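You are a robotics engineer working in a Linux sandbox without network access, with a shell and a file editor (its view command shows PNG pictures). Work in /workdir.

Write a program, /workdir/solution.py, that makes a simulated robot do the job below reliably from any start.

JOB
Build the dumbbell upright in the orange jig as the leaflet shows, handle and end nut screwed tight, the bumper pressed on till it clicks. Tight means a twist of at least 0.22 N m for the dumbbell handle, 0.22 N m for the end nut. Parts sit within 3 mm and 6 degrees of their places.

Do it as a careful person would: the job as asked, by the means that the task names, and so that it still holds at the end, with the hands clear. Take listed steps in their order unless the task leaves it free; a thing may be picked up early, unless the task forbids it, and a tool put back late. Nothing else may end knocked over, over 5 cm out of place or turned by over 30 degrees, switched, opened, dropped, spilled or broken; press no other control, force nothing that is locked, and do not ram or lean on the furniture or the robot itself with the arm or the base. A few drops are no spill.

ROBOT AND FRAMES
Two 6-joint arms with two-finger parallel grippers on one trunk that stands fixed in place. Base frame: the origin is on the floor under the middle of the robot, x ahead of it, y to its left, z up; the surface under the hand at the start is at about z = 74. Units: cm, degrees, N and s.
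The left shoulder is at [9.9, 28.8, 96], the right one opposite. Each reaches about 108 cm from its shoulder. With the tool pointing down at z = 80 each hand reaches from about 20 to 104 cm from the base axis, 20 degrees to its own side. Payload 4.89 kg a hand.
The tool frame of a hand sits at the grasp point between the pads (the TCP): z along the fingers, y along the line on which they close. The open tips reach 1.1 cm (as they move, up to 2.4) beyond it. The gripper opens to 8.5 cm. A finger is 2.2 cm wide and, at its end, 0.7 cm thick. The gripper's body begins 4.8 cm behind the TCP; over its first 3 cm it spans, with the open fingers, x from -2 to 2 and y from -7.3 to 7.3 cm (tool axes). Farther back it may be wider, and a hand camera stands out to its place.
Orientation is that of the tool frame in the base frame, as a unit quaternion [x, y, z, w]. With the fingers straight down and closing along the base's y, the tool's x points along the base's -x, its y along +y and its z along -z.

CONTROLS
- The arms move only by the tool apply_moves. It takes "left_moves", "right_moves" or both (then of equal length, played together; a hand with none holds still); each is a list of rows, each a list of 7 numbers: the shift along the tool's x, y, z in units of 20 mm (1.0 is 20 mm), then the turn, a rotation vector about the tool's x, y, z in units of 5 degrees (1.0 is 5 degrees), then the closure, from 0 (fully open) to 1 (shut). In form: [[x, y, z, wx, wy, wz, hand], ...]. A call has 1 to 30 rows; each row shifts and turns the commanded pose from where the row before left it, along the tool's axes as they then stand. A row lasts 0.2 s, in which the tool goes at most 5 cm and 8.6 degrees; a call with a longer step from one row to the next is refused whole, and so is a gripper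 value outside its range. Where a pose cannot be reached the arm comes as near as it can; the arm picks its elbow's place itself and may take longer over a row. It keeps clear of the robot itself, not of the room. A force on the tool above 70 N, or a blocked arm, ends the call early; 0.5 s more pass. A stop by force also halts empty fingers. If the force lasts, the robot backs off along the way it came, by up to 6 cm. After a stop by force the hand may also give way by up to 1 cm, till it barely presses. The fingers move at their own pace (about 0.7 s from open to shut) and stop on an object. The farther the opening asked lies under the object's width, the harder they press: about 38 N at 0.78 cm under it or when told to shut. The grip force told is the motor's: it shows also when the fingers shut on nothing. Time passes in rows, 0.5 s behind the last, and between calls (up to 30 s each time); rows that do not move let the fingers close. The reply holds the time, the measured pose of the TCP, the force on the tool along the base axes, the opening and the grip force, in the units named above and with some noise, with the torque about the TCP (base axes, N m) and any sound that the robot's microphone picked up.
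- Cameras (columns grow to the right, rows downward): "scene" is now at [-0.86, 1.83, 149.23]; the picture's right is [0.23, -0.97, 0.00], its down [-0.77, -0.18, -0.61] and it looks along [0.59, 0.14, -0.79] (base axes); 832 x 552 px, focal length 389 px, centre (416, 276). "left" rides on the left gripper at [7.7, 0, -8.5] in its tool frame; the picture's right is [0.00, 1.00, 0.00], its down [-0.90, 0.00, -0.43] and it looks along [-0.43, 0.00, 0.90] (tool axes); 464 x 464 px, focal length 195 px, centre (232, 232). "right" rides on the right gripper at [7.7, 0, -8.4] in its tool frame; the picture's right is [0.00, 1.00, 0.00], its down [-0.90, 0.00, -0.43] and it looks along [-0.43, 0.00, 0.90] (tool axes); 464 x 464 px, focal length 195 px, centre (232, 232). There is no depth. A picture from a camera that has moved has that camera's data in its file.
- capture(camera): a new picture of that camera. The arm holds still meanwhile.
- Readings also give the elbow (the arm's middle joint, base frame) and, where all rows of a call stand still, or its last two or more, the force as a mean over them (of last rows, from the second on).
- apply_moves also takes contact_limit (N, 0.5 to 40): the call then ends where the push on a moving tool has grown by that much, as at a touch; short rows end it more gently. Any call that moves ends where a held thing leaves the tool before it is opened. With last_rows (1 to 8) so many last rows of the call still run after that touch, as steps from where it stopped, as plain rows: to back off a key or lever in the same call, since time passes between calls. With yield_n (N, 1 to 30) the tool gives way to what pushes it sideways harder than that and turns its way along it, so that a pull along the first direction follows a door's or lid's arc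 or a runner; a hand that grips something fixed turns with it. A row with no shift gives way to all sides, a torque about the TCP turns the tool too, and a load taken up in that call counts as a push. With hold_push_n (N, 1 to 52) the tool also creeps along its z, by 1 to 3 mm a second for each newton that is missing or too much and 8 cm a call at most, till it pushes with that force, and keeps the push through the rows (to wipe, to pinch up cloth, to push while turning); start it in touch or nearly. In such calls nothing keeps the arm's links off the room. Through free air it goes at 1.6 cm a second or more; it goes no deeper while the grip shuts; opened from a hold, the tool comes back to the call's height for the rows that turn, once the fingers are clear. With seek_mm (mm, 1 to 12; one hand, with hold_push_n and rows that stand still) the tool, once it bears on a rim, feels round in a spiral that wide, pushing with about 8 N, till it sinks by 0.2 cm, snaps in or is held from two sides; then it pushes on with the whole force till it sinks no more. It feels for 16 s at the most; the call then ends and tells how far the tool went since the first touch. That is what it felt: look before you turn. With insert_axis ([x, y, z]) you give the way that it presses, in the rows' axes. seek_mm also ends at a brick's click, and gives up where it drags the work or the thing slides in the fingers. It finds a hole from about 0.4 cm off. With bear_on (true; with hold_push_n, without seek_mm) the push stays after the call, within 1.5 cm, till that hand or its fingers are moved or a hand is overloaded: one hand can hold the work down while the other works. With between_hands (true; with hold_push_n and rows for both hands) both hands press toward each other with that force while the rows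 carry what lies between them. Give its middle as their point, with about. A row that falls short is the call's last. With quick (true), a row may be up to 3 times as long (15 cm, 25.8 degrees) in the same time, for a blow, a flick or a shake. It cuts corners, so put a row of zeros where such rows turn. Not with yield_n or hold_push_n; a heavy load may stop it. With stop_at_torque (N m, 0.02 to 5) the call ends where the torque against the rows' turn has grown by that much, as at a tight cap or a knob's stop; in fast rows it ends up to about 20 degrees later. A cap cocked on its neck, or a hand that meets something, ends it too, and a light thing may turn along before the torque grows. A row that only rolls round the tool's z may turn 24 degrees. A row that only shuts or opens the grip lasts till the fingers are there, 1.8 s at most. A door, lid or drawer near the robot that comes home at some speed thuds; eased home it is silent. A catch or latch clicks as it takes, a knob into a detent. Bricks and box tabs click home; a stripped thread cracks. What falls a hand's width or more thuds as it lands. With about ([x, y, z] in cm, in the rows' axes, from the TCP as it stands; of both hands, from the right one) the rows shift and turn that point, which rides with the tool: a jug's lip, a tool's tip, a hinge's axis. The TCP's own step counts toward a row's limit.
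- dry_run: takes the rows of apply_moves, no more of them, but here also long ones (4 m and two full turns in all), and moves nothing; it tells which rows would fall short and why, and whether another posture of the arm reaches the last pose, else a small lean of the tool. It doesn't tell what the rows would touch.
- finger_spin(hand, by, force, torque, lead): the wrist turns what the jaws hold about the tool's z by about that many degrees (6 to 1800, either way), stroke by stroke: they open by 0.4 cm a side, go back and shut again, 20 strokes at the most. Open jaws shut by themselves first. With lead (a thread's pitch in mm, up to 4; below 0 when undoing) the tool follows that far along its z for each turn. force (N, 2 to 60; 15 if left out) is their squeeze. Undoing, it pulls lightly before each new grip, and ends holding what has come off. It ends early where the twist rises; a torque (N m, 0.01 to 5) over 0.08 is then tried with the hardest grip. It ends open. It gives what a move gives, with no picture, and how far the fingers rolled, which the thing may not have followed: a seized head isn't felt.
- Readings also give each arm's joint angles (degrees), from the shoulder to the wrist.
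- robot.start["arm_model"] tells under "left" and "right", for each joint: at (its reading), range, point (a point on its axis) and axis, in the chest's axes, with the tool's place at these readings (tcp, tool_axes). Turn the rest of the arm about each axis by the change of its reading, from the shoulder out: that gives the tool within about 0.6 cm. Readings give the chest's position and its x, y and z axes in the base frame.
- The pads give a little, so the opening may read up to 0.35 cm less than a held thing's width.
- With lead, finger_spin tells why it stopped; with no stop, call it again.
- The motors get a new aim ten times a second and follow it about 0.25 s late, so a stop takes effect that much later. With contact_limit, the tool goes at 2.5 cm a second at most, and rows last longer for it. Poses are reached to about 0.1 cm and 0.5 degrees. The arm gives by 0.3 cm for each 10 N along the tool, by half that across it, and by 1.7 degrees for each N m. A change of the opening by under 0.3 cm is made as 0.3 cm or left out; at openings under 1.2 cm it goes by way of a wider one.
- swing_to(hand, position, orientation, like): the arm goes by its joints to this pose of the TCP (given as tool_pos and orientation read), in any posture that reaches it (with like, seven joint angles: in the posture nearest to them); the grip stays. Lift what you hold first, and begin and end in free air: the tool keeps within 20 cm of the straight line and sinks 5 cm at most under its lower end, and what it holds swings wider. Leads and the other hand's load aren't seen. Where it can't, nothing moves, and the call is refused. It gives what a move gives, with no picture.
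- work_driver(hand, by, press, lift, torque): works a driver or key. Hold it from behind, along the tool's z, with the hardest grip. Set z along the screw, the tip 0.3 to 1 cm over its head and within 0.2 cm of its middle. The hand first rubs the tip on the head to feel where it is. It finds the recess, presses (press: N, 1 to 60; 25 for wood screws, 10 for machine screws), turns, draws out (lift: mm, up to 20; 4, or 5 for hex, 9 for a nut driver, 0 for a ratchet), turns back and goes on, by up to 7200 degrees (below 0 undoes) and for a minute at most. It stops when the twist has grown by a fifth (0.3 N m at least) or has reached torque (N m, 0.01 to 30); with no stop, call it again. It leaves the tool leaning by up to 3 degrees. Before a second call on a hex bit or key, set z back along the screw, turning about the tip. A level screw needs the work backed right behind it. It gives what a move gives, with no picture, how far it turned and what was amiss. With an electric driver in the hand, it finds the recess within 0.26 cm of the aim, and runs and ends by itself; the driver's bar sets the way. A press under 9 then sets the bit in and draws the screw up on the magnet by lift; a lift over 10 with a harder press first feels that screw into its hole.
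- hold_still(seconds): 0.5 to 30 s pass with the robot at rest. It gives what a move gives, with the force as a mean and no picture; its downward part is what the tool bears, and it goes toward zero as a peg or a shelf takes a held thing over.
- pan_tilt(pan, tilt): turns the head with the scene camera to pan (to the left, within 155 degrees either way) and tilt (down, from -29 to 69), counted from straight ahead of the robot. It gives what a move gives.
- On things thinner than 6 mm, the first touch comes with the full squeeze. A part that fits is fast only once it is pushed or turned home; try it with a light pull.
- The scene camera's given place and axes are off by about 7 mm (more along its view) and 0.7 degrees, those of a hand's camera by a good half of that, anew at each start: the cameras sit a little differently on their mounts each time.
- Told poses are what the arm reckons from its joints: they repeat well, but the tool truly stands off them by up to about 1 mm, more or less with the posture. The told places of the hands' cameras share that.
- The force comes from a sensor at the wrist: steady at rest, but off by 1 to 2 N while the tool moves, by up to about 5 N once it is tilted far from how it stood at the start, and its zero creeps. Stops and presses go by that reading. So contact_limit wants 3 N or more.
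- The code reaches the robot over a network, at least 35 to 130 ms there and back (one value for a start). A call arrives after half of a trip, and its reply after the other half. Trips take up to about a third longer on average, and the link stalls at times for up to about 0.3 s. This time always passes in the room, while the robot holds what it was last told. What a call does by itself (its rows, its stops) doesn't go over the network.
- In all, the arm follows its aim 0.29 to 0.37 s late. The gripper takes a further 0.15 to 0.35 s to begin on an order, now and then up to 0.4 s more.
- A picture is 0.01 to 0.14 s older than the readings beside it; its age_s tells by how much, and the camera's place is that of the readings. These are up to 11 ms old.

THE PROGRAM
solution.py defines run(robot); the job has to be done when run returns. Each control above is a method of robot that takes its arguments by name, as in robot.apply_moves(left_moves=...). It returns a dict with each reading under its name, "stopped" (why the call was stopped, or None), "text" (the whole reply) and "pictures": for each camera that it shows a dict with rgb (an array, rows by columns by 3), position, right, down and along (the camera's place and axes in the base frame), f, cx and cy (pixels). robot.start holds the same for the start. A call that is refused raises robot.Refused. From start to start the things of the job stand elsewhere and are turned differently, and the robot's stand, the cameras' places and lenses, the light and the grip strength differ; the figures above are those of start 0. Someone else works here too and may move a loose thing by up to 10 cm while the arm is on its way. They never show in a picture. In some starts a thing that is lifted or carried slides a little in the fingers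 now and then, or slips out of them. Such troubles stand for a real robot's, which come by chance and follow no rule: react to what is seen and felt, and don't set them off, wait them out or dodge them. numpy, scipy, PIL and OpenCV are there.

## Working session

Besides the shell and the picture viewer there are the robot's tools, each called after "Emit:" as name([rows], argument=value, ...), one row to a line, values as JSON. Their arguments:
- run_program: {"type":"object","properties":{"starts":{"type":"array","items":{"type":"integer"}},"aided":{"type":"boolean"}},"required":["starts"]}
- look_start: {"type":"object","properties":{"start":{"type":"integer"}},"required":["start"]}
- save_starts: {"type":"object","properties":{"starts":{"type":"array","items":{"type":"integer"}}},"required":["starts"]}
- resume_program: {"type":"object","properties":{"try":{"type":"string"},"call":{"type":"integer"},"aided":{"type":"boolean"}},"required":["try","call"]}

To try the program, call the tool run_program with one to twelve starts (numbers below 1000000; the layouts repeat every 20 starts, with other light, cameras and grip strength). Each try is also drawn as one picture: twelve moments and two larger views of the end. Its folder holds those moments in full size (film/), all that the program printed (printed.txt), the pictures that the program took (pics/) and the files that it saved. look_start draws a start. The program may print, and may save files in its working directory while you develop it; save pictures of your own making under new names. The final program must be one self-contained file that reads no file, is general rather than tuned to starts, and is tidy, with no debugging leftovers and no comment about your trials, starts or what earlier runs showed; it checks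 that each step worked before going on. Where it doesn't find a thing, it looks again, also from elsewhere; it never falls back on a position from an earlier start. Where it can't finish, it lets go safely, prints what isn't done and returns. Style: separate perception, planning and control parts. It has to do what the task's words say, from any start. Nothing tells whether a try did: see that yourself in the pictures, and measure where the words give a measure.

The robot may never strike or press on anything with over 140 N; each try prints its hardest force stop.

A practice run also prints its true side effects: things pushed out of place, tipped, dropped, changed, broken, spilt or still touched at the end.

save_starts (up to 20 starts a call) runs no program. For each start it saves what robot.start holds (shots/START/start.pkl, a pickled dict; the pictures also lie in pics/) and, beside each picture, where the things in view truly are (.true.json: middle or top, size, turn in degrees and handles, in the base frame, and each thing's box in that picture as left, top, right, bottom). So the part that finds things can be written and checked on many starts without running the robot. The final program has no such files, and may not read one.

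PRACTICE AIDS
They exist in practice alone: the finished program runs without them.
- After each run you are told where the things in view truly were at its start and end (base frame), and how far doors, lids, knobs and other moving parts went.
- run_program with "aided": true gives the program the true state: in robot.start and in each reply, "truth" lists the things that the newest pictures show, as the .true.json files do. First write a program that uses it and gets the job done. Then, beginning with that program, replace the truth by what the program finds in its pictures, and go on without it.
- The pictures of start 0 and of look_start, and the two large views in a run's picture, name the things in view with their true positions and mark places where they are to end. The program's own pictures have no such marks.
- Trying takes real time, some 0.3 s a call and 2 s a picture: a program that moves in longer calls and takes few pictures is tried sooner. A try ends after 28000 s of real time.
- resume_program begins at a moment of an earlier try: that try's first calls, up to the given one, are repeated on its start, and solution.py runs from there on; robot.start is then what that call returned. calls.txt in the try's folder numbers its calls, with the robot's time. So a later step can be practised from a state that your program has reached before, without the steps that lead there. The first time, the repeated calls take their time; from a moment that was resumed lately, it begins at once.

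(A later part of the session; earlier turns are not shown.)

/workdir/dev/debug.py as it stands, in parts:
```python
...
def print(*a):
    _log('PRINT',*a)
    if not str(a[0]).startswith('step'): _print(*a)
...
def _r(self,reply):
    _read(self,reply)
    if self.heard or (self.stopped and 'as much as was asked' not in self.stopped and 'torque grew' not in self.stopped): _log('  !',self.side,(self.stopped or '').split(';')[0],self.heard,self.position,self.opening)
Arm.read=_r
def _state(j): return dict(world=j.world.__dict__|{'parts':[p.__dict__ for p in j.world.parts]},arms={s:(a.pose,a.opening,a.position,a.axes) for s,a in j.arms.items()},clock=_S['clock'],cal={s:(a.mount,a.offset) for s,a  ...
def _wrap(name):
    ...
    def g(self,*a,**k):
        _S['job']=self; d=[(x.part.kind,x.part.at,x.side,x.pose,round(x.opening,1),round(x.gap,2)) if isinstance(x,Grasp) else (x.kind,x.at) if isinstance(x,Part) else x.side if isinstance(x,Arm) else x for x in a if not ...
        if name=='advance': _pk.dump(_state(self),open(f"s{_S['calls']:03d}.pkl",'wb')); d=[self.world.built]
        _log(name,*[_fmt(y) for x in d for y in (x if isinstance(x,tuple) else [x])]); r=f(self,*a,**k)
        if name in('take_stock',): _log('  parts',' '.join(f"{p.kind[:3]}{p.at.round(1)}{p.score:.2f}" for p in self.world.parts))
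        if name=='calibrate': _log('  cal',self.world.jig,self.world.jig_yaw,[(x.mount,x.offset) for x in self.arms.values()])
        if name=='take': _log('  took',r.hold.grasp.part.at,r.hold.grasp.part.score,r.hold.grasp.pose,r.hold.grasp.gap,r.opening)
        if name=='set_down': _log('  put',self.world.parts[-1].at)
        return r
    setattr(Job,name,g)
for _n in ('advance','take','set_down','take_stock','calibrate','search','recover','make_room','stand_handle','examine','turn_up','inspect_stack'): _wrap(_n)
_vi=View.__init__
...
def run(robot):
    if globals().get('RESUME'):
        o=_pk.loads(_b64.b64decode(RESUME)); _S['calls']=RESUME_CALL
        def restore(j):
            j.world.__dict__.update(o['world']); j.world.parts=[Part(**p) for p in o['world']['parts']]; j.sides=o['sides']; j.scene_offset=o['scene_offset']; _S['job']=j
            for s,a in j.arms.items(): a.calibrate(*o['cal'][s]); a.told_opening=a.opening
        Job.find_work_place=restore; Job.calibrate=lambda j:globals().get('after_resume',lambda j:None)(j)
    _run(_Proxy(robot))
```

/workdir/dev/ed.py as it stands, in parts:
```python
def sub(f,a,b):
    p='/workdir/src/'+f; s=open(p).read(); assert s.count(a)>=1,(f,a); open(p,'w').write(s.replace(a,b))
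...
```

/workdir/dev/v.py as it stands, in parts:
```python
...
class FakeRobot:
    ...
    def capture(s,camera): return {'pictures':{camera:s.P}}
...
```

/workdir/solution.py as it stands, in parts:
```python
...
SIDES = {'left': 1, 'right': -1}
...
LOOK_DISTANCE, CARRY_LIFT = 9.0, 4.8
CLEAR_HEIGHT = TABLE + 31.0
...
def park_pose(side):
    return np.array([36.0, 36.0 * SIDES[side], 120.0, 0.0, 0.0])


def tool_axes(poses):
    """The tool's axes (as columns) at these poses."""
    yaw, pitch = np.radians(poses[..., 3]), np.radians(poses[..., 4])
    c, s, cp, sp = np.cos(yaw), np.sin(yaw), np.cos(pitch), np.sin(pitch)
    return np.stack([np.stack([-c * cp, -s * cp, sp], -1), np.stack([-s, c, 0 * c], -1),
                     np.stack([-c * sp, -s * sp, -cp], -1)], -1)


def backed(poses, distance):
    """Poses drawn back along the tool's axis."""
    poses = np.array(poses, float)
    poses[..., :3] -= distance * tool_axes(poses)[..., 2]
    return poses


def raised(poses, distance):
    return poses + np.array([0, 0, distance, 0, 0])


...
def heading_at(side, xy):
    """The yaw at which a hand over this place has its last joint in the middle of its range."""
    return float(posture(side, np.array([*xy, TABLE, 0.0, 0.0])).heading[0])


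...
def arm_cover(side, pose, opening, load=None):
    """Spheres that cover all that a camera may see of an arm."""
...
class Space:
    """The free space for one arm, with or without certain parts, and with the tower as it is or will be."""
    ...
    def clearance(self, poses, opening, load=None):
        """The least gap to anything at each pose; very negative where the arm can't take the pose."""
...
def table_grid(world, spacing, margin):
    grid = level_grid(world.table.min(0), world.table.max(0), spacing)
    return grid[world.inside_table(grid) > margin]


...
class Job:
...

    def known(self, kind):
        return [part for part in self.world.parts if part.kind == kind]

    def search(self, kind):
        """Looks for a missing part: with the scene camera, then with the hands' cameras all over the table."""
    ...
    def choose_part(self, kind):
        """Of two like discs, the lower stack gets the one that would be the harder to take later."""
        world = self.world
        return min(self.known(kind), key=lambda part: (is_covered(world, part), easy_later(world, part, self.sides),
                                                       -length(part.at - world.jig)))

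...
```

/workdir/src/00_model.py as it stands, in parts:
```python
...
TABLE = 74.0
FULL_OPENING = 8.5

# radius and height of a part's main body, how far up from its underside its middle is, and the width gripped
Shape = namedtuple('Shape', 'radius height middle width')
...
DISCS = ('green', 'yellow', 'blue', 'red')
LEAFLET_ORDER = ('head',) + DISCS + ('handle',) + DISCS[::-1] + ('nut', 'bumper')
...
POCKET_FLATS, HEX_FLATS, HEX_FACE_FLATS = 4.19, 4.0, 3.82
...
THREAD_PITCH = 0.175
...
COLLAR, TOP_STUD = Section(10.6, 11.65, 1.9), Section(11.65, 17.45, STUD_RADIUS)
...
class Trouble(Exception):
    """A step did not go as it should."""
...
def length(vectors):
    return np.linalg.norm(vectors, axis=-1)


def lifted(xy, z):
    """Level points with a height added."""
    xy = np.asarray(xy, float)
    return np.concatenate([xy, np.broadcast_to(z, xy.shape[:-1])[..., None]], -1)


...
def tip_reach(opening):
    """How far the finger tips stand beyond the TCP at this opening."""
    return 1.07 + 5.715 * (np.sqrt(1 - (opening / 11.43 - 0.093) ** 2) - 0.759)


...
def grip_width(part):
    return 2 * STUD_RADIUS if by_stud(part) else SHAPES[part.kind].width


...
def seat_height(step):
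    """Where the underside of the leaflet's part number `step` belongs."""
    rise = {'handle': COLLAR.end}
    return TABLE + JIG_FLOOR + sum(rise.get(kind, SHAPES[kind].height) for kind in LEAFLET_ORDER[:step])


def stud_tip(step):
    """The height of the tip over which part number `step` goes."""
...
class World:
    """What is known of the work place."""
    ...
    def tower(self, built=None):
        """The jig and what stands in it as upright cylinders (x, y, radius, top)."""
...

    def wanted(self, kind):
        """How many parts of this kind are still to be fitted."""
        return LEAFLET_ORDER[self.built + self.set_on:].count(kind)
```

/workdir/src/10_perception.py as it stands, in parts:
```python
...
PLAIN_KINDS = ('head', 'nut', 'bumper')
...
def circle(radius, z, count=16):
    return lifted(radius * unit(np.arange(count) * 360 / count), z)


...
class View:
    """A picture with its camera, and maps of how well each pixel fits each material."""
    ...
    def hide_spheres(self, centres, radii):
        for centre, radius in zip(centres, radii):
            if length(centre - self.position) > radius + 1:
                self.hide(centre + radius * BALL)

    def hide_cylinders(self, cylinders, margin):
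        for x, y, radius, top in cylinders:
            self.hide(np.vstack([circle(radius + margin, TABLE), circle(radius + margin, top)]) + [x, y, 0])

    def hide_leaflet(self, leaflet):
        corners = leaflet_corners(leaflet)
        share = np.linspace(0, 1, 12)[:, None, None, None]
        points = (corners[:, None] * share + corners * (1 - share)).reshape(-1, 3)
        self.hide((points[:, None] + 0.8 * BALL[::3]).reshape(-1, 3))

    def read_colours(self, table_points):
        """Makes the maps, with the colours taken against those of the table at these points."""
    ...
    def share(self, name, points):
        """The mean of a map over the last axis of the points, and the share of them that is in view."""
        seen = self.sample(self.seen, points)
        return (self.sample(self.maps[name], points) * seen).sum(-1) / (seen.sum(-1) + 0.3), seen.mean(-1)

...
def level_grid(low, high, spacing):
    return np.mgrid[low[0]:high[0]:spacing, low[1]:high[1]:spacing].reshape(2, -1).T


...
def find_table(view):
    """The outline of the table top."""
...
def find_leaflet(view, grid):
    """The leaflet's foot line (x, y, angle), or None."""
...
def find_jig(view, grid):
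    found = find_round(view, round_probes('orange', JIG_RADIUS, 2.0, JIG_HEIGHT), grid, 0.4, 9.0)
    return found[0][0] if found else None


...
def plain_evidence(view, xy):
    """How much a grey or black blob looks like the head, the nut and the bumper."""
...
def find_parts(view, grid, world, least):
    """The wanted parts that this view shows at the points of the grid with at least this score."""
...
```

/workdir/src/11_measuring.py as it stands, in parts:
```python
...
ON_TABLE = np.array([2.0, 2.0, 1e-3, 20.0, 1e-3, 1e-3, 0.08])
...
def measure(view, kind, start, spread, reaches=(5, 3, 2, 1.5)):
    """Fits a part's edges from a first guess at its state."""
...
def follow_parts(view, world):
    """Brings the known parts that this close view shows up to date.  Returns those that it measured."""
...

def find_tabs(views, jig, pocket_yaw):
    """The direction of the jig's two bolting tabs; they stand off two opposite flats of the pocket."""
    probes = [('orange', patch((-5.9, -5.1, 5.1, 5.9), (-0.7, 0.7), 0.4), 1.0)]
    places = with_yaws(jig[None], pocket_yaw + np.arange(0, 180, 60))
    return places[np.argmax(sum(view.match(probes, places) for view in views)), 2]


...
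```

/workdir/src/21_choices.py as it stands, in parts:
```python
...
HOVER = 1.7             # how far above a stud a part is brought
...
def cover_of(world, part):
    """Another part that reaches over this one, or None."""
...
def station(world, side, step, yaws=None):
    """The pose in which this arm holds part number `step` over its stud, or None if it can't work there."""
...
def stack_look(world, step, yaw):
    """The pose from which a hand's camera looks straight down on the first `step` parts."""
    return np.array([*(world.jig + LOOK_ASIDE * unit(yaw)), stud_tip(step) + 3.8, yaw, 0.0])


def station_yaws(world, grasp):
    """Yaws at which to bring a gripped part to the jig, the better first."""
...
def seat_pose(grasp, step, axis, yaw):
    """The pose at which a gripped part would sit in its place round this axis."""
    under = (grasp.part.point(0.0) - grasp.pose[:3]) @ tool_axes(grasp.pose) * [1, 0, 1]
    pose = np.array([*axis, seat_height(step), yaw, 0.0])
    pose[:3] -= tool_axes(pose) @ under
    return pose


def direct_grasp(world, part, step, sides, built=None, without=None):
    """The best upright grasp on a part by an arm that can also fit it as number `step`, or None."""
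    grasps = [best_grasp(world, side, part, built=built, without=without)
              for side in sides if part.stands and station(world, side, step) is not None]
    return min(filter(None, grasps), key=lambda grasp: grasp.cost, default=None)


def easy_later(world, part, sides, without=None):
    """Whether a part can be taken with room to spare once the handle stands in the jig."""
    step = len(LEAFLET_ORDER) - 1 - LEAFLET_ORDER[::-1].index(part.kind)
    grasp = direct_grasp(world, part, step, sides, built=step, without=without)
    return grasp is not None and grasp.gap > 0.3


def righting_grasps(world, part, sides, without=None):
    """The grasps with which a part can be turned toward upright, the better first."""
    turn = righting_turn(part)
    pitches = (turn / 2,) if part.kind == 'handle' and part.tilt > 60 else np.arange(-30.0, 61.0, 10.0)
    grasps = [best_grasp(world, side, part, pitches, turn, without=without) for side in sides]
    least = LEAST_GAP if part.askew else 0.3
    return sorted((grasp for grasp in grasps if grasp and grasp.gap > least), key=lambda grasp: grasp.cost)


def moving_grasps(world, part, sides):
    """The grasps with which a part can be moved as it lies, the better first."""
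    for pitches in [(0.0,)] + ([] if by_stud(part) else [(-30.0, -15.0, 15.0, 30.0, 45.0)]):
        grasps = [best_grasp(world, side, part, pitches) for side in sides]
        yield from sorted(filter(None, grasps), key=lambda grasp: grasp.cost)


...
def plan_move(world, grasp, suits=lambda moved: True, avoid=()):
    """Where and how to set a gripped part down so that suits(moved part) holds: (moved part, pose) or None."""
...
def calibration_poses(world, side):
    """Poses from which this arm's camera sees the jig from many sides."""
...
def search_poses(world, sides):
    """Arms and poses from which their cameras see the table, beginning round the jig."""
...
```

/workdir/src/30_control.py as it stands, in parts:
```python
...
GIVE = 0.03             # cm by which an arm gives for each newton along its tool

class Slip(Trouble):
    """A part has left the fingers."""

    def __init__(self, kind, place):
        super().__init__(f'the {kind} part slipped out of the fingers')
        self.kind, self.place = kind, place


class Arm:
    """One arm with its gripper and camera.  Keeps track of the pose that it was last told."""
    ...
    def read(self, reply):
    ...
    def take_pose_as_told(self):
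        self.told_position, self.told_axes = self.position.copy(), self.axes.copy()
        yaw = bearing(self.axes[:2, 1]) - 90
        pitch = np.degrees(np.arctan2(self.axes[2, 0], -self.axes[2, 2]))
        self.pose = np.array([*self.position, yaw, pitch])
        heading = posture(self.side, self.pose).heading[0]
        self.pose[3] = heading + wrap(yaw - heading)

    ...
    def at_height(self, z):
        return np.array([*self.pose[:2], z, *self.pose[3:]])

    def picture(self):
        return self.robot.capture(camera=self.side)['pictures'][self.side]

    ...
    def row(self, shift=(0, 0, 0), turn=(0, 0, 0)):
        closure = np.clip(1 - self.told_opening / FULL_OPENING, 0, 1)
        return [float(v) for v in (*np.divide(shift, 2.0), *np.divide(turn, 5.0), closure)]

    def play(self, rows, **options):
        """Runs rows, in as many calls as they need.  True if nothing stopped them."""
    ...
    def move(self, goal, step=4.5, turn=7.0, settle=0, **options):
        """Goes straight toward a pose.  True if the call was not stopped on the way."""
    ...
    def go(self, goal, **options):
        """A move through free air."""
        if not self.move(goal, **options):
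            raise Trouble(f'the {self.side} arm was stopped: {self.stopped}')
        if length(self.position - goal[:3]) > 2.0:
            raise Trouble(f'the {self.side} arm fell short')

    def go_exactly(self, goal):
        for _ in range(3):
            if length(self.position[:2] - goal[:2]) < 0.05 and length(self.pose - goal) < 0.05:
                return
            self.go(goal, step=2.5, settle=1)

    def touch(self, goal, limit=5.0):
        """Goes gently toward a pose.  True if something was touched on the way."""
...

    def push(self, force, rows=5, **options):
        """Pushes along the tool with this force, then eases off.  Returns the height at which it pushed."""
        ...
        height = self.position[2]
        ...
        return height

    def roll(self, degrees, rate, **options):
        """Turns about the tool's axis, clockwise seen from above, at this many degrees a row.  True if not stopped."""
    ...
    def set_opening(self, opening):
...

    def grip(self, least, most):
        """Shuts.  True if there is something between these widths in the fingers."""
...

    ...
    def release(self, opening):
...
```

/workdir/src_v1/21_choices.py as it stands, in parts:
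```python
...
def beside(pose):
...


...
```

```bash
cd /workdir && rm src/40_job.py && cat > src/31_rig.py <<'EOF'
class Rig:
    """The robot in its work place: getting about and looking."""

    def __init__(self, robot):
        self.robot, self.world = robot, World()
        self.arms = {side: Arm(robot, side) for side in SIDES}
        self.sides = []                         # the arms whose cameras are calibrated
        self.scene_offset = np.zeros(3)

    def log(self, *_):
        pass

    def travel(self, arm, goal, opening=None):
        for other in self.arms.values():
            if other is not arm:
                self.park(other)
        self.follow_route(arm, goal, opening)

    def follow_route(self, arm, goal, opening=None):
        width = arm.opening if opening is None else max(opening, arm.opening)
        route = Space(self.world, arm.side).route(arm.pose, goal, width, arm.load)
        if opening is not None:
            arm.told_opening = opening
        for leg, pose in enumerate(route, 1):
            arm.go(pose, step=3.5 if arm.hold else 4.5, settle=int(leg == len(route)))

    def park(self, arm):
        if length(arm.pose[:3] - park_pose(arm.side)[:3]) > 3:
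            self.follow_route(arm, park_pose(arm.side))

    def scene_view(self):
        view = View(self.robot.capture(camera='scene')['pictures']['scene'], np.zeros(6), self.scene_offset)
        for arm in self.arms.values():
            view.hide_spheres(*arm_cover(arm.side, arm.pose, arm.opening))
        view.read_colours(lifted(level_grid((40, -25), (85, 35), 1.0), TABLE))
        return view

    def hand_view(self, arm, table_only=True):
        """A picture of the hand's camera; with table_only, the leaflet and the jig are left out of it."""
        world, view = self.world, View(arm.picture(), arm.mount, arm.offset)
        view.hide_spheres(*arm_cover(arm.side, arm.pose, arm.opening))
        past_the_hand = view.seen.copy()
        view.hide_leaflet(world.leaflet)
        view.hide_cylinders(world.tower(), 0.1)
        grid = table_grid(world, 1.5, 3.0)
        view.read_colours(lifted(grid[length(grid - view.position[:2]) < 45], TABLE))
        if not table_only:
            view.seen = past_the_hand
        return view

    def find_work_place(self):
        """Finds the table, the leaflet and the jig, if need be with the head turned."""
        world, (pan, tilt) = self.world, self.robot.start['head pan, tilt']
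        for arm in self.arms.values():
            arm.go(arm.at_height(max(arm.pose[2], CLEAR_HEIGHT + 3)))
            arm.go(park_pose(arm.side))
        for turn in (None, (pan + 15, tilt - 5), (pan - 15, tilt - 5), (0, 45)):
            if turn:
                self.robot.pan_tilt(pan=turn[0], tilt=turn[1])
            view = self.scene_view()
            world.table = find_table(view)
            world.leaflet = find_leaflet(view, table_grid(world, 1.0, 5.0))
            if world.leaflet is not None:
                view.hide_leaflet(world.leaflet)
                world.jig = find_jig(view, table_grid(world, 0.5, 3.0))
                if world.jig is not None:
                    return take_stock(view, world)
        raise Trouble('the jig or the leaflet was not found')

    def calibrate(self):
        """Calibrates each hand's camera on the empty jig, and with that finds the jig exactly."""
        world = self.world
        for side in sorted(SIDES, key=lambda side: -SIDES[side] * world.jig[1]):
            arm, views = self.arms[side], []
            try:
                for pose in calibration_poses(world, side):
                    self.travel(arm, pose)
                    views.append(self.hand_view(arm, table_only=False))
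                mount, jig, quality = calibrate(views, world.jig)
            except Trouble as trouble:
                print(f'the {side} camera is not calibrated: {trouble}')
                continue
            if quality < 0.6:
                continue
            if not self.sides:
                shift = jig[:2] - world.jig
                for xy in [world.jig, world.table, world.leaflet[:2], self.scene_offset[:2]]:
                    xy += shift
                for part in world.parts:
                    part.at = part.at + shift
                world.jig_yaw = find_tabs(views, world.jig, jig[3])
            arm.calibrate(mount, lifted(world.jig, TABLE) - jig[:3])
            self.sides.append(side)
        if not self.sides:
            raise Trouble('no hand camera could be calibrated')

    def survey(self):
        for arm in self.arms.values():
            self.park(arm)
        take_stock(self.scene_view(), self.world)

    def search(self, kind):
        """Looks for a missing part: with the scene camera, then with the hands' cameras all over the table."""
        world = self.world
        self.survey()
        for side, pose in search_poses(world, self.sides):
            if world.known(kind):
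                return
            self.travel(self.arms[side], pose, FULL_OPENING)
            view = self.hand_view(self.arms[side])
            grid = table_grid(world, 0.5, 2.0)
            for part in find_parts(view, grid[length(grid - view.position[:2]) < 30], world, 0.45):
                if part.kind == kind and all(length(part.at - other.at) > 3 for other in world.parts):
                    world.parts.append(part)
        if not world.known(kind):
            raise Trouble(f'no {kind} part was found')

    def examine(self, part):
        part.doubtful = False


EOF
cat > src/32_handling.py <<'EOF'
class Handler(Rig):
    """Taking loose parts, and setting them down where and how they are easier to take."""

    def look_closely(self, grasp, choose):
        """Measures a part from close by.  Returns the grasp that choose() then gives."""
        part = grasp.part
        for _ in range(3):
            arm, look = self.arms[grasp.side], backed(grasp.pose, LOOK_DISTANCE)
            self.travel(arm, look, grasp.opening)
            view = self.hand_view(arm)
            if part not in follow_parts(view, self.world) or not looks_its_kind(view, part, self.world):
                part.doubtful = True
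                raise Trouble(f'the {part.kind} part is not as it was seen')
            grasp = choose()
            if grasp is None:
                raise Trouble(f'there is no room to grip the {part.kind} part')
            if grasp.side == arm.side and length(backed(grasp.pose, LOOK_DISTANCE)[:3] - look[:3]) < 2.5:
                return grasp
        raise Trouble(f'the {part.kind} part does not hold still')

    def take(self, grasp, choose):
        """Grips a part and lifts it.  Returns the arm that has it."""
        part = grasp.part
        if not part.askew:
            grasp = self.look_closely(grasp, choose)
        arm, before = self.arms[grasp.side], backed(grasp.pose, LOOK_DISTANCE)
        if length(arm.pose[:3] - before[:3]) > 2.6 or length(arm.pose[3:] - before[3:]) > 12:
            self.travel(arm, before, grasp.opening)
        arm.told_opening = grasp.opening
        arm.go(backed(grasp.pose, 7.0 if part.kind == 'handle' else 4.5), step=2.5, settle=1)
        part.doubtful = self.world.upset
        if arm.touch(grasp.pose, limit=6.0) and length(arm.position - grasp.pose[:3]) > 0.3:
            raise Trouble(f'the fingers met something above the {part.kind} part')
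        grasp = grasp._replace(pose=np.array([*arm.position, *grasp.pose[3:]]))
        if not arm.grip(grip_width(part), grip_width(part) + 0.7 * part.askew):
            arm.set_opening(grasp.opening)
            raise Trouble(f'the fingers did not close on the {part.kind} part')
        self.world.parts.remove(part)
        arm.hold = grasp
        arm.go(raised(arm.pose, CARRY_LIFT), step=1.6)
        return arm

    def set_down(self, arm, suits=lambda moved: True):
        """Sets the held part down on a free place, if possible on one that suits."""
        world, grasp, avoid = self.world, arm.hold, []
        for _ in range(4):
            plan = plan_move(world, grasp, suits, avoid) or plan_move(world, grasp, avoid=avoid)
            if plan is None:
                break
            moved, pose = plan
            if arm.pose[2] < pose[2] + CARRY_LIFT - 1:
                arm.go(arm.at_height(pose[2] + CARRY_LIFT), step=2.0)
            self.travel(arm, raised(pose, CARRY_LIFT))
            arm.go(raised(pose, 2.5), step=1.5)
            arm.touch(raised(pose, -0.3), limit=4.0)
            if arm.position[2] < pose[2] + SLIDE + 0.3:
                arm.release(FULL_OPENING if grasp.part.askew else max(grasp.opening, 6.0))
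                world.parts.append(moved)
                arm.go(backed(arm.pose, LOOK_DISTANCE), step=2.5)
                return
            avoid.append(moved.at)
            arm.go(raised(pose, CARRY_LIFT), step=1.5)
        raise Trouble(f'there is no free place for the {grasp.part.kind} part')

    def move_part(self, grasps, suits, insist=True):
        """Takes a part with the first of grasps() that leads to a place that suits.  False if there is none."""
        def choose():
            return next((grasp for grasp in grasps() if plan_move(self.world, grasp, suits if insist else lambda _: True)), None)
        grasp = choose()
        if grasp:
            self.set_down(self.take(grasp, choose), suits)
        return grasp is not None

    def relay(self, part, suits):
        """Moves a part as it lies to a free place that suits.  False if that can't be done."""
        return self.move_part(lambda: moving_grasps(self.world, part, self.sides), suits)

    def set_right(self, part, suits):
        """Turns a part toward upright, or else moves it or a neighbour so that this can be done."""
        world, sides = self.world, self.sides
        if not (self.move_part(lambda: righting_grasps(world, part, sides), suits, insist=False)
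                or self.relay(part, lambda moved: righting_grasps(world, moved, sides, without=part))):
            self.make_room(part)

    def make_room(self, part):
        """Moves away a neighbour of a part that can't be gripped."""
        cover = cover_of(self.world, part)
        for other in sorted(self.world.parts, key=lambda other: (other is not cover, length(other.at - part.at)))[:4]:
            if other is part or length(other.at - part.at) > 16:
                continue
            if other.doubtful:
                return self.examine(other)
            if self.relay(other, lambda moved: length(moved.at - part.at) > 14):
                return
        raise Trouble(f'the {part.kind} part is out of reach')

    def stage_one(self):
        """Moves one part that would be hard to reach past the upright handle.  False if there is none to move."""
        world, sides = self.world, self.sides
        for part in world.parts:
            if part.kind == 'handle' or cover_of(world, part):
                continue
            if part.doubtful:
                self.examine(part)
                return True

            def suits(moved):
                return easy_later(world, moved, sides, without=part)
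            if part.askew:
                self.set_right(part, suits)
                return True
            if not easy_later(world, part, sides) and self.relay(part, suits):
                return True
        return False


EOF
cat > src/40_job.py <<'EOF'
# ======================================================================================
# The job
# ======================================================================================

TIGHT, TIGHT_ENOUGH = 0.42, 0.30    # N m: what is aimed at, and what will do where the fingers slip first
ROLL_RANGE = 150.0
THREAD_ENTRY = {'handle': 0.55, 'nut': 0.98}    # how far above its seat a thread begins to take
NUDGES = ((0, 0), (0.15, 0), (-0.15, 0), (0, 0.15), (0, -0.15), (0.3, 0), (-0.3, 0), (0, 0))
MOST_TROUBLES, MOST_ACTIONS = 10, 40            # for any one of the leaflet's steps


class Job(Handler):
    """The leaflet's steps."""

    def __init__(self, robot):
        super().__init__(robot)
        self.fitter, self.axis = None, None     # the arm that set the last part on, and where it did

    def check_stack(self, arm, yaw):
        """Looks down on the stack.  Returns its axis, or None if the part last fitted does not show on top."""
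        self.travel(arm, stack_look(self.world, self.world.built, yaw), FULL_OPENING)
        view = self.hand_view(arm, table_only=False)
        axis = measure_stack(view, self.world, self.world.built - 1)
        self.log('stack', None if axis is None else axis - self.world.jig)
        return axis

    def fit(self, grasp, step):
        """Takes a part and sets it on the stack."""
        world, part, arm = self.world, grasp.part, self.arms[grasp.side]

        def jig_yaw(grasp):
            over = station(world, arm.side, step, station_yaws(world, grasp))
            if over is None:
                raise Trouble('the jig is out of reach')
            return over[3]
        axis, yaw = None, jig_yaw(grasp)
        if step:
            axis = self.check_stack(arm, yaw)
        self.take(grasp, lambda: direct_grasp(world, part, step, [arm.side]))
        seat = seat_pose(arm.hold, step, world.jig if axis is None else axis, yaw if step else jig_yaw(arm.hold))
        self.bring(arm, seat, step)
        self.fitter, self.axis, world.set_on = arm, arm.position[:2].copy(), True
        arm.release(max(grip_width(part) + 1.5, 5.3))

    def bring(self, arm, seat, step):
        """Lowers the held part onto its stud, or into the jig; where it meets the rim, it tries beside."""
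        kind, rim = LEAFLET_ORDER[step], stud_tip(step) - seat_height(step)
        over = rim + HOVER
        self.travel(arm, raised(seat, over))
        for nudge in NUDGES:
            pose = seat + np.array([*(tool_axes(seat)[:2, :2] @ nudge), 0, 0, 0])
            arm.go_exactly(raised(pose, over))
            arm.heard = ''
            if not arm.touch(raised(pose, -0.6)):
                raise Trouble(f'there is nothing under the {kind} part')
            height = arm.position[2] - seat[2]
            self.log('touch', kind, nudge, height, rim, arm.force, arm.torque)
            if kind in THREAD_ENTRY:
                entered = self.start_thread(arm, kind)
            elif kind == 'bumper':
                entered = self.start_bumper(arm)
            elif kind == 'head' and height > rim - 0.6:
                entered = arm.push(10.0, seek_mm=4) - seat[2] < min(max(rim, height) - 0.6, SLIDE)
                self.log('seek', arm.position - seat[:3], arm.force)
            else:
                entered = height < min(rim - 0.6, SLIDE + 0.2)
            if entered:
                return
            rim = max(rim, height)
            over = rim + 0.8
            arm.go(arm.at_height(seat[2] + over), step=1.0)
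        raise Trouble(f'the {kind} part does not go on')

    def holds_fast(self, arm, pull):
        """Whether the gripped part stays where it is under a pull that grows by this much."""
        pose = arm.pose.copy()
        fast = not arm.move(raised(pose, 0.8), step=0.1, contact_limit=pull) or arm.position[2] < pose[2] + 0.3
        self.log('pull', fast, arm.position[2] - pose[2], arm.force)
        if fast:
            arm.play([arm.row(shift=(0, 0, np.clip(-GIVE * arm.force[2], 0, 0.4)))])
        return fast

    # ---- threads ----

    def stroke(self, arm):
        """Turns the gripped part on as far as the wrist goes.  True if it got stiff on the way."""
        before = arm.roll_angle
        stiff = not arm.roll(before + ROLL_RANGE, 7.0, hold_push_n=4.0, stop_at_torque=0.1)
        arm.take_pose_as_told()
        self.world.slack = max(self.world.slack - (before - arm.roll_angle) * THREAD_PITCH / 360, 0.0)
        self.world.nut_yaw = arm.pose[3] + 30
        self.log('stroke', before - arm.roll_angle, stiff, self.world.slack, arm.position[2], arm.force, arm.opening)
        return stiff

    def start_thread(self, arm, kind):
        """Gives the held part a first turn.  True if its thread has taken."""
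        self.world.slack = THREAD_ENTRY[kind]
        self.stroke(arm)
        return self.holds_fast(arm, 9.0)

    def reach_round(self, arm, pose, opening):
        """Brings the open fingers round the top of the stack."""
        if length(arm.pose[:2] - pose[:2]) > 1.0 or arm.pose[2] > pose[2] + 3.0:
            self.travel(arm, raised(pose, 8.0), opening)
        elif abs(pose[3] - arm.pose[3]) > 5:
            arm.roll(arm.pose[3] - pose[3], 20.0)
        arm.go_exactly(pose)

    def tighten(self, arm, free):
        """Turns on by small steps.  True once the twist over `free` is that of a tight thread."""
        twists = []
        while len(twists) < 16 and arm.roll_angle > -ROLL_RANGE - 8:
            arm.roll(float(np.clip((TIGHT + 0.05 - (twists or [0.2])[-1]) * 20, 2, 6)), 2.0)
            twists.append(arm.torque[2] - free)
            self.world.nut_yaw = arm.pose[3] + 30
            if twists[-1] > TIGHT or (len(twists) > 4 and min(twists[-4:]) > TIGHT_ENOUGH and twists[-1] < twists[-4] + 0.02):
                self.log('twists', np.array(twists))
                return True
        self.log('twists', np.array(twists))
        return False

    def screw(self, arm, step):
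        """Screws the handle by its collar, or the nut by its flats, stroke by stroke till it is tight."""
        world, kind = self.world, LEAFLET_ORDER[step]
        width, tips = (2 * COLLAR.radius, COLLAR.start + 0.2) if kind == 'handle' else (HEX_FLATS, 0.3)
        top_yaw = heading_at(arm.side, self.axis) + ROLL_RANGE + 10
        for _ in range(12):
            yaw = top_yaw - ((top_yaw - world.nut_yaw - 30) % 60 if kind == 'nut' else 10)
            height = seat_height(step) + world.slack + tips + tip_reach(width)
            self.reach_round(arm, np.array([*self.axis, height, yaw, 0.0]), width + 1.5)
            free = arm.torque[2]
            gripped = arm.grip(width, width)
            tight = gripped and self.stroke(arm) and self.tighten(arm, free)
            arm.release(width + 1.5)
            if not gripped:
                raise Trouble(f'the fingers did not close on the {kind}')
            if tight:
                return
        raise Trouble(f'the {kind} does not get tight')

    # ---- the bumper ----

    def start_bumper(self, arm):
        """Pushes the held bumper onto the boss as far as the grip allows.  True if it is on."""
        for force in (12.0, 25.0):
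            if not has_clicked(arm.heard):
                height = arm.push(force, rows=8)
                self.log('push', force, height, arm.force, arm.heard)
        self.world.slack = 0.0 if has_clicked(arm.heard) else 0.4
        return True

    def press(self, arm, step):
        """Presses on the bumper with the shut fingers till it clicks."""
        top = np.array([*self.axis, seat_height(step + 1) + tip_reach(0), arm.pose[3], 0.0])
        self.rise_clear(arm)
        arm.set_opening(0.0)
        self.travel(arm, raised(top, 2.0))
        arm.touch(raised(top, -0.5))
        self.log('top', arm.position[2] - top[2])
        for force in (20.0, 35.0, 50.0):
            height = arm.push(force, rows=8)
            self.log('press', force, height - top[2], arm.force, arm.heard)
            if has_clicked(arm.heard):
                return
        if height > top[2] + 0.2:
            raise Trouble('the bumper does not click')

    # ---- going through the leaflet ----

    def rise_clear(self, arm):
        """Draws the fingers up clear of the stack."""
        top = max(cylinder[3] for cylinder in self.world.tower())
        arm.go(arm.at_height(max(arm.pose[2], top + tip_reach(0) + 1.5)), step=2.0)

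    def fasten(self, step):
        """Finishes the step whose part has been set on."""
        world, arm = self.world, self.fitter
        if LEAFLET_ORDER[step] in THREAD_ENTRY:
            self.screw(arm, step)
        elif LEAFLET_ORDER[step] == 'bumper':
            self.press(arm, step)
        world.built, world.set_on, world.slack = step + 1, False, 0.0
        self.rise_clear(arm)

    def advance(self):
        """Does the next thing toward the leaflet's next step."""
        world, sides = self.world, self.sides
        step, kind = world.built, LEAFLET_ORDER[world.built]
        if world.set_on:
            return self.fasten(step)
        if not world.known(kind):
            return self.search(kind)
        part = choose_part(world, kind, sides)
        if part.doubtful:
            return self.examine(part)
        if kind == 'handle' and self.stage_one():
            return

        def suits(moved):
            return direct_grasp(world, moved, step, sides, without=part)
        grasp = direct_grasp(world, part, step, sides)
        if grasp:
            self.fit(grasp, step)
        elif not part.stands:
            self.set_right(part, suits)
        elif not self.relay(part, suits):
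            self.make_room(part)

    def free_hands(self):
        """Sets down what a hand holds, and draws each hand back from what it is close to."""
        for arm in self.arms.values():
            if arm.hold:
                if length(arm.pose[:2] - self.world.jig) < 2.0:
                    self.lift_off(arm)
                self.set_down(arm)
            elif Space(self.world, arm.side).clearance(arm.pose, arm.opening)[0] < 1.2 or arm.pose[2] < TABLE + 6:
                arm.release(max(arm.opening + 1.5, arm.told_opening) if arm.told_opening < arm.opening - 0.5 else arm.told_opening)
                arm.go(backed(arm.pose, 7.0), step=2.0)

    def lift_off(self, arm):
        """Lifts the held part off the stud."""
        step = self.world.built
        over = seat_pose(arm.hold, step, arm.pose[:2], arm.pose[3])[2] + stud_tip(step) - seat_height(step) + HOVER
        if arm.pose[2] < over:
            arm.touch(arm.at_height(over), limit=12.0)

    def build(self):
        self.find_work_place()
        self.calibrate()
        world = self.world
        while world.built < len(LEAFLET_ORDER):
            step, troubles, shaken = world.built, 0, False
            for _ in range(MOST_ACTIONS):
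                try:
                    if shaken:
                        self.free_hands()
                        self.survey()
                        shaken = False
                    self.advance()
                except Trouble as trouble:
                    print(f'step {step + 1}: {trouble}')
                    troubles, shaken = troubles + 1, True
                    world.upset |= isinstance(trouble, Slip)
                if world.built > step or troubles > MOST_TROUBLES:
                    break
            if world.built == step:
                raise Trouble(f'step {step + 1} could not be done')
        if self.check_stack(self.fitter, heading_at(self.fitter.side, world.jig)) is None:
            print('the bumper does not show on top of the dumbbell')

    def withdraw(self):
        """Leaves the hands empty and clear of the work."""
        for action in (self.free_hands, *(lambda arm=arm: self.park(arm) for arm in self.arms.values())):
            try:
                action()
            except Trouble as trouble:
                print(f'on withdrawing: {trouble}')


def run(robot):
    job = Job(robot)
    try:
        job.build()
    except Trouble as trouble:
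        print(f'stopped: {trouble}')
    if job.world.jig is not None:
        job.withdraw()
    left = LEAFLET_ORDER[job.world.built:]
    print('not done: ' + ', '.join(left) if left else 'the dumbbell is built')
EOF
cat > /tmp/e2.py <<'EOF'
from ed import *
sub('00_model.py',"    def wanted(self, kind):",'''    def known(self, kind):
        return [part for part in self.parts if part.kind == kind]

    def wanted(self, kind):''')
sub('00_model.py',"FULL_OPENING = 8.5\n","FULL_OPENING = 8.5\nSLIDE = 1.3             # how far down a part may have slid in the fingers that still hold it\n")
sub('30_control.py',"class Slip(Trouble):",'''def has_clicked(sounds):
    return 'snap' in sounds or 'click' in sounds


class Slip(Trouble):''')
sub('21_choices.py',"def righting_grasps",'''def choose_part(world, kind, sides):
    """Of two like discs, the lower stack gets the one that would be the harder to take later."""
    parts = world.known(kind)
    if len(parts) == 1:
        return parts[0]
    return min(parts, key=lambda part: (cover_of(world, part) is not None, easy_later(world, part, sides),
                                        -length(part.at - world.jig)))


def righting_grasps''')
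open('/workdir/src/10_perception.py','a').write('''def looks_its_kind(view, part, world):
    """False if a close view shows that a grey part is rather another of the grey ones."""
    if part.kind not in PLAIN_KINDS:
        return True
    evidence = plain_evidence(view, part.at)
    return max(evidence[kind] for kind in PLAIN_KINDS if world.wanted(kind)) < evidence[part.kind] + 0.25


def take_stock(view, world):
    """Lists the loose parts anew.  A known part stays as it is known unless bare table shows in its place."""
    view.hide_leaflet(world.leaflet)
    view.hide_cylinders(world.tower(), 0.4)
    parts, unseen = [], list(world.parts)
    for part in find_parts(view, table_grid(world, 0.5, 3.0), world, 0.35):
        same = [known for known in unseen if known.kind == part.kind and length(known.at - part.at) < 1.5
                and (known.askew or known.tilt == part.tilt)]
        part.doubtful = world.upset
        parts.append(same[0] if same else part)
        unseen = [known for known in unseen if known is not parts[-1]]
    for part in unseen:
        bare, shown = view.share('table', part.middle + circle(1.0, 0.0))
        others = [other for other in parts if other.kind == part.kind]
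        if (bare < 0.7 or shown < 0.7) and len(others) < world.wanted(part.kind) and all(
                length(other.at - part.at) > 2.0 for other in parts):
            parts.append(part)
    world.parts = parts


''')
sub('11_measuring.py',"def find_tabs",'''def measure_stack(view, world, step):
    """The axis of the stack as a view from above shows it, or None if part number `step` is not its top."""
    kind = LEAFLET_ORDER[step]
    shown = {'head': 'stud', 'nut': 'boss'}.get(kind, kind)
    state, quality = measure(view, shown, [*world.jig, seat_height(step), 0, 0, 0, 0], ON_TABLE)
    top = lifted(state[:2], seat_height(step + 1))
    coloured = kind not in DISCS or view.share(kind, top + circle(1.8, 0.0))[0] > 0.5
    return state[:2] if quality > 0.45 and coloured and length(state[:2] - world.jig) < 0.6 else None


def find_tabs''')
s=open('/workdir/dev/debug.py').read()
s=s.replace("    if self.heard or (self.stopped","    hd=[l for l in reply.get('text','').split('\\n') if l.startswith('heard')]\n    if hd or (self.stopped").replace("self.heard,self.position","hd,self.position")
s=s.replace("        if name in('take_stock',):","        if name in('survey','find_work_place'):").replace("""{p.score:.2f}" for""","""{'?'*p.doubtful}{int(p.tilt) or ''}" for""")
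s=s.replace("r.hold.grasp.part.at,r.hold.grasp.part.score,r.hold.grasp.pose,r.hold.grasp.gap","r.hold.part.at,r.hold.part.score,r.hold.pose,r.hold.gap")
s=s.replace("('advance','take','set_down','take_stock','calibrate','search','recover','make_room','stand_handle','examine','turn_up','inspect_stack')","('advance','take','set_down','survey','find_work_place','calibrate','search','make_room','set_right','examine','fasten')")
s=s.replace("Job.find_work_place=restore;","Job.find_work_place=restore;").replace("j.scene_offset=o['scene_offset']; _S['job']=j","j.scene_offset=o['scene_offset']; _S['job']=j; j.fitter=j.arms.get(o.get('fitter')); j.axis=o.get('axis')")
s=s.replace("truth=_S['truth'])","truth=_S['truth'],fitter=j.fitter and j.fitter.side,axis=j.axis)")
open('/workdir/dev/debug.py','w').write(s)
EOF
dev/py /tmp/e2.py; tail -c 300 src/10_perception.py | cat -A | tail -4; python build.py dev/debug.py && python -m pyflakes solution.py 2>&1 | head; grep -n "lying\|TIP_HEIGHT\|HANDLE_BAL\|is_covered" src/*.py | cut -c1-140; ls runs | tail -20 | tr '\n' ' '
```

```text
            parts.append(part)$
    world.parts = parts$
$
$
python3.13: No module named pyflakes
src/00_model.py:84:        """Not as parts are laid out: upright on the table, or the handle lying on it."""
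src/10_perception.py:138:def handle_probes(lying):
src/10_perception.py:144:    if lying:
src/10_perception.py:226:    for lying, z in ((True, SOCKET.radius), (False, HANDLE_MIDDLE)):
src/10_perception.py:229:            places = with_yaws(xy, np.arange(0, 360, 6)) if lying else view.bearings(xy)
src/10_perception.py:230:            place, score = view.best_match(handle_probes(lying), places, (0.5, 0.5, 5 * lying))
src/10_perception.py:232:                best = Part('handle', place[:2], place[2], 90.0 * lying, score=score)
src/11_measuring.py:111:def measure_lying_handle(view, part):
src/11_measuring.py:135:        state, part.score = measure_lying_handle(view, part)
src/21_choices.py:194:    stays_lying = part.tilt > 30 and not grasp.turn
src/21_choices.py:196:    rolls = [60, -60, 90, -90, 20, -20, 120, -120] if stays_lying else roll + np.array([0, 25, -25, 50, -50])
src/21_choices.py:201:        for i in np.flatnonzero((gap > (0.3 if part.askew else 1.0)) & (space.overhang(poses) < 1))[:8 if stays_lying 
016_start38 016_start43 017_start20 017_start21 017_start22 017_start23 018_start20 018_start21 018_start22 018_start23 019_start23 019_start24 019_start25 019_start26 020_start24 020_start25 020_start27 020_start30 020_start31 020_start32 
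```

Emit:
run_program(starts=[23,25])

```text
start 23: the program ran to its end; ended at 900 s after 455 calls; force stops 0; side effects: none; picture: runs/021_start23/film.png
truly, at the start (base frame, cm): studded head middle [55.6, 31.9, 77.8], turned -45.0 degrees; green weight disc middle [68.3, -6.7, 74.5], turned -87.0 degrees; yellow weight disc middle [61.4, 14.5, 74.5], turned 63.0 degrees; blue weight disc middle [87.9, -9.3, 74.6], turned 156.0 degrees; red weight disc middle [76.5, -4.2, 74.7], turned 108.0 degrees; red weight disc middle [72.2, 33.7, 74.7], turned 103.0 degrees; blue weight disc middle [55.2, -6.1, 74.6], turned -156.0 degrees; yellow weight disc middle [78.2, 20.6, 74.5], turned -59.0 degrees; green weight disc middle [79.0, -16.1, 74.5], turned 47.0 degrees; dumbbell handle middle [65.3, -21.2, 75.9], turned 145.0 degrees; end nut middle [80.1, -31.3, 75.2], turned -2.0 degrees; end bumper middle [56.5, 7.3, 74.6], turned 9.0 degrees; leaflet middle [96.5, 20.8, 87.3], turned -87.0 degrees
truly, at the end (base frame, cm): studded head middle [67.8, 3.8, 78.4], turned -94.0 degrees; green weight disc middle [67.8, 3.8, 96.9], turned -91.0 degrees; yellow weight disc middle [67.8, 3.7, 95.8], turned 54.0 degrees; blue weight disc middle [67.8, 3.8, 79.1], turned 153.0 degrees; red weight disc middle [67.8, 3.8, 93.4], turned 105.0 degrees; red weight disc middle [67.8, 3.8, 80.4], turned 74.0 degrees; blue weight disc middle [67.9, 3.8, 94.7], turned -155.0 degrees; yellow weight disc middle [67.8, 3.9, 77.9], turned -77.0 degrees; green weight disc middle [67.7, 3.8, 76.9], turned 52.0 degrees; dumbbell handle middle [67.8, 3.8, 89.8], turned 123.0 degrees; end nut middle [67.8, 3.8, 98.6], turned 63.0 degrees; end bumper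 middle [56.5, 7.3, 74.6], turned 6.0 degrees
stopped: step 12 could not be done
not done: bumper

start 25: the program ran to its end; ended at 880 s after 461 calls; force stops 0; side effects: none; picture: runs/021_start25/film.png
truly, at the start (base frame, cm): studded head middle [50.4, 49.6, 77.8], turned 96.0 degrees; green weight disc middle [36.5, 10.9, 74.5], turned -1.0 degrees; yellow weight disc middle [46.0, 28.4, 74.5], turned -113.0 degrees; blue weight disc middle [35.2, -20.1, 74.6], turned -31.0 degrees; red weight disc middle [68.5, 50.3, 74.7], turned 45.0 degrees; red weight disc middle [65.9, 24.1, 74.7], turned 83.0 degrees; blue weight disc middle [50.0, 16.2, 74.6], turned -88.0 degrees; yellow weight disc middle [56.3, 37.9, 74.5], turned -92.0 degrees; green weight disc middle [54.0, -11.5, 74.5], turned -77.0 degrees; dumbbell handle middle [71.5, -4.7, 75.9], turned -32.0 degrees; end nut middle [69.1, 15.8, 75.2], turned -36.0 degrees; end bumper middle [73.2, 8.2, 74.6], turned -81.0 degrees; leaflet middle [85.3, 35.2, 87.3], turned -93.0 degrees
truly, at the end (base frame, cm): green weight disc middle [57.9, 13.8, 96.9], turned 10.0 degrees; yellow weight disc middle [57.9, 13.8, 95.8], turned -130.0 degrees; blue weight disc middle [57.9, 13.9, 79.1], turned 3.0 degrees; red weight disc middle [57.8, 13.9, 80.4], turned 6.0 degrees; red weight disc middle [57.8, 13.8, 93.4], turned 69.0 degrees; blue weight disc middle [57.8, 13.9, 94.7], turned -99.0 degrees; yellow weight disc middle [57.8, 13.8, 77.9], turned -122.0 degrees; green weight disc middle [57.8, 13.9, 76.9], turned -58.0 degrees; dumbbell handle middle [57.8, 13.8, 89.8], turned -96.0 degrees; end nut middle [57.8, 13.8, 98.6], turned 12.0 degrees; end bumper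 middle [73.0, 8.5, 74.6], turned -80.0 degrees
stopped: step 12 could not be done
not done: bumper
```

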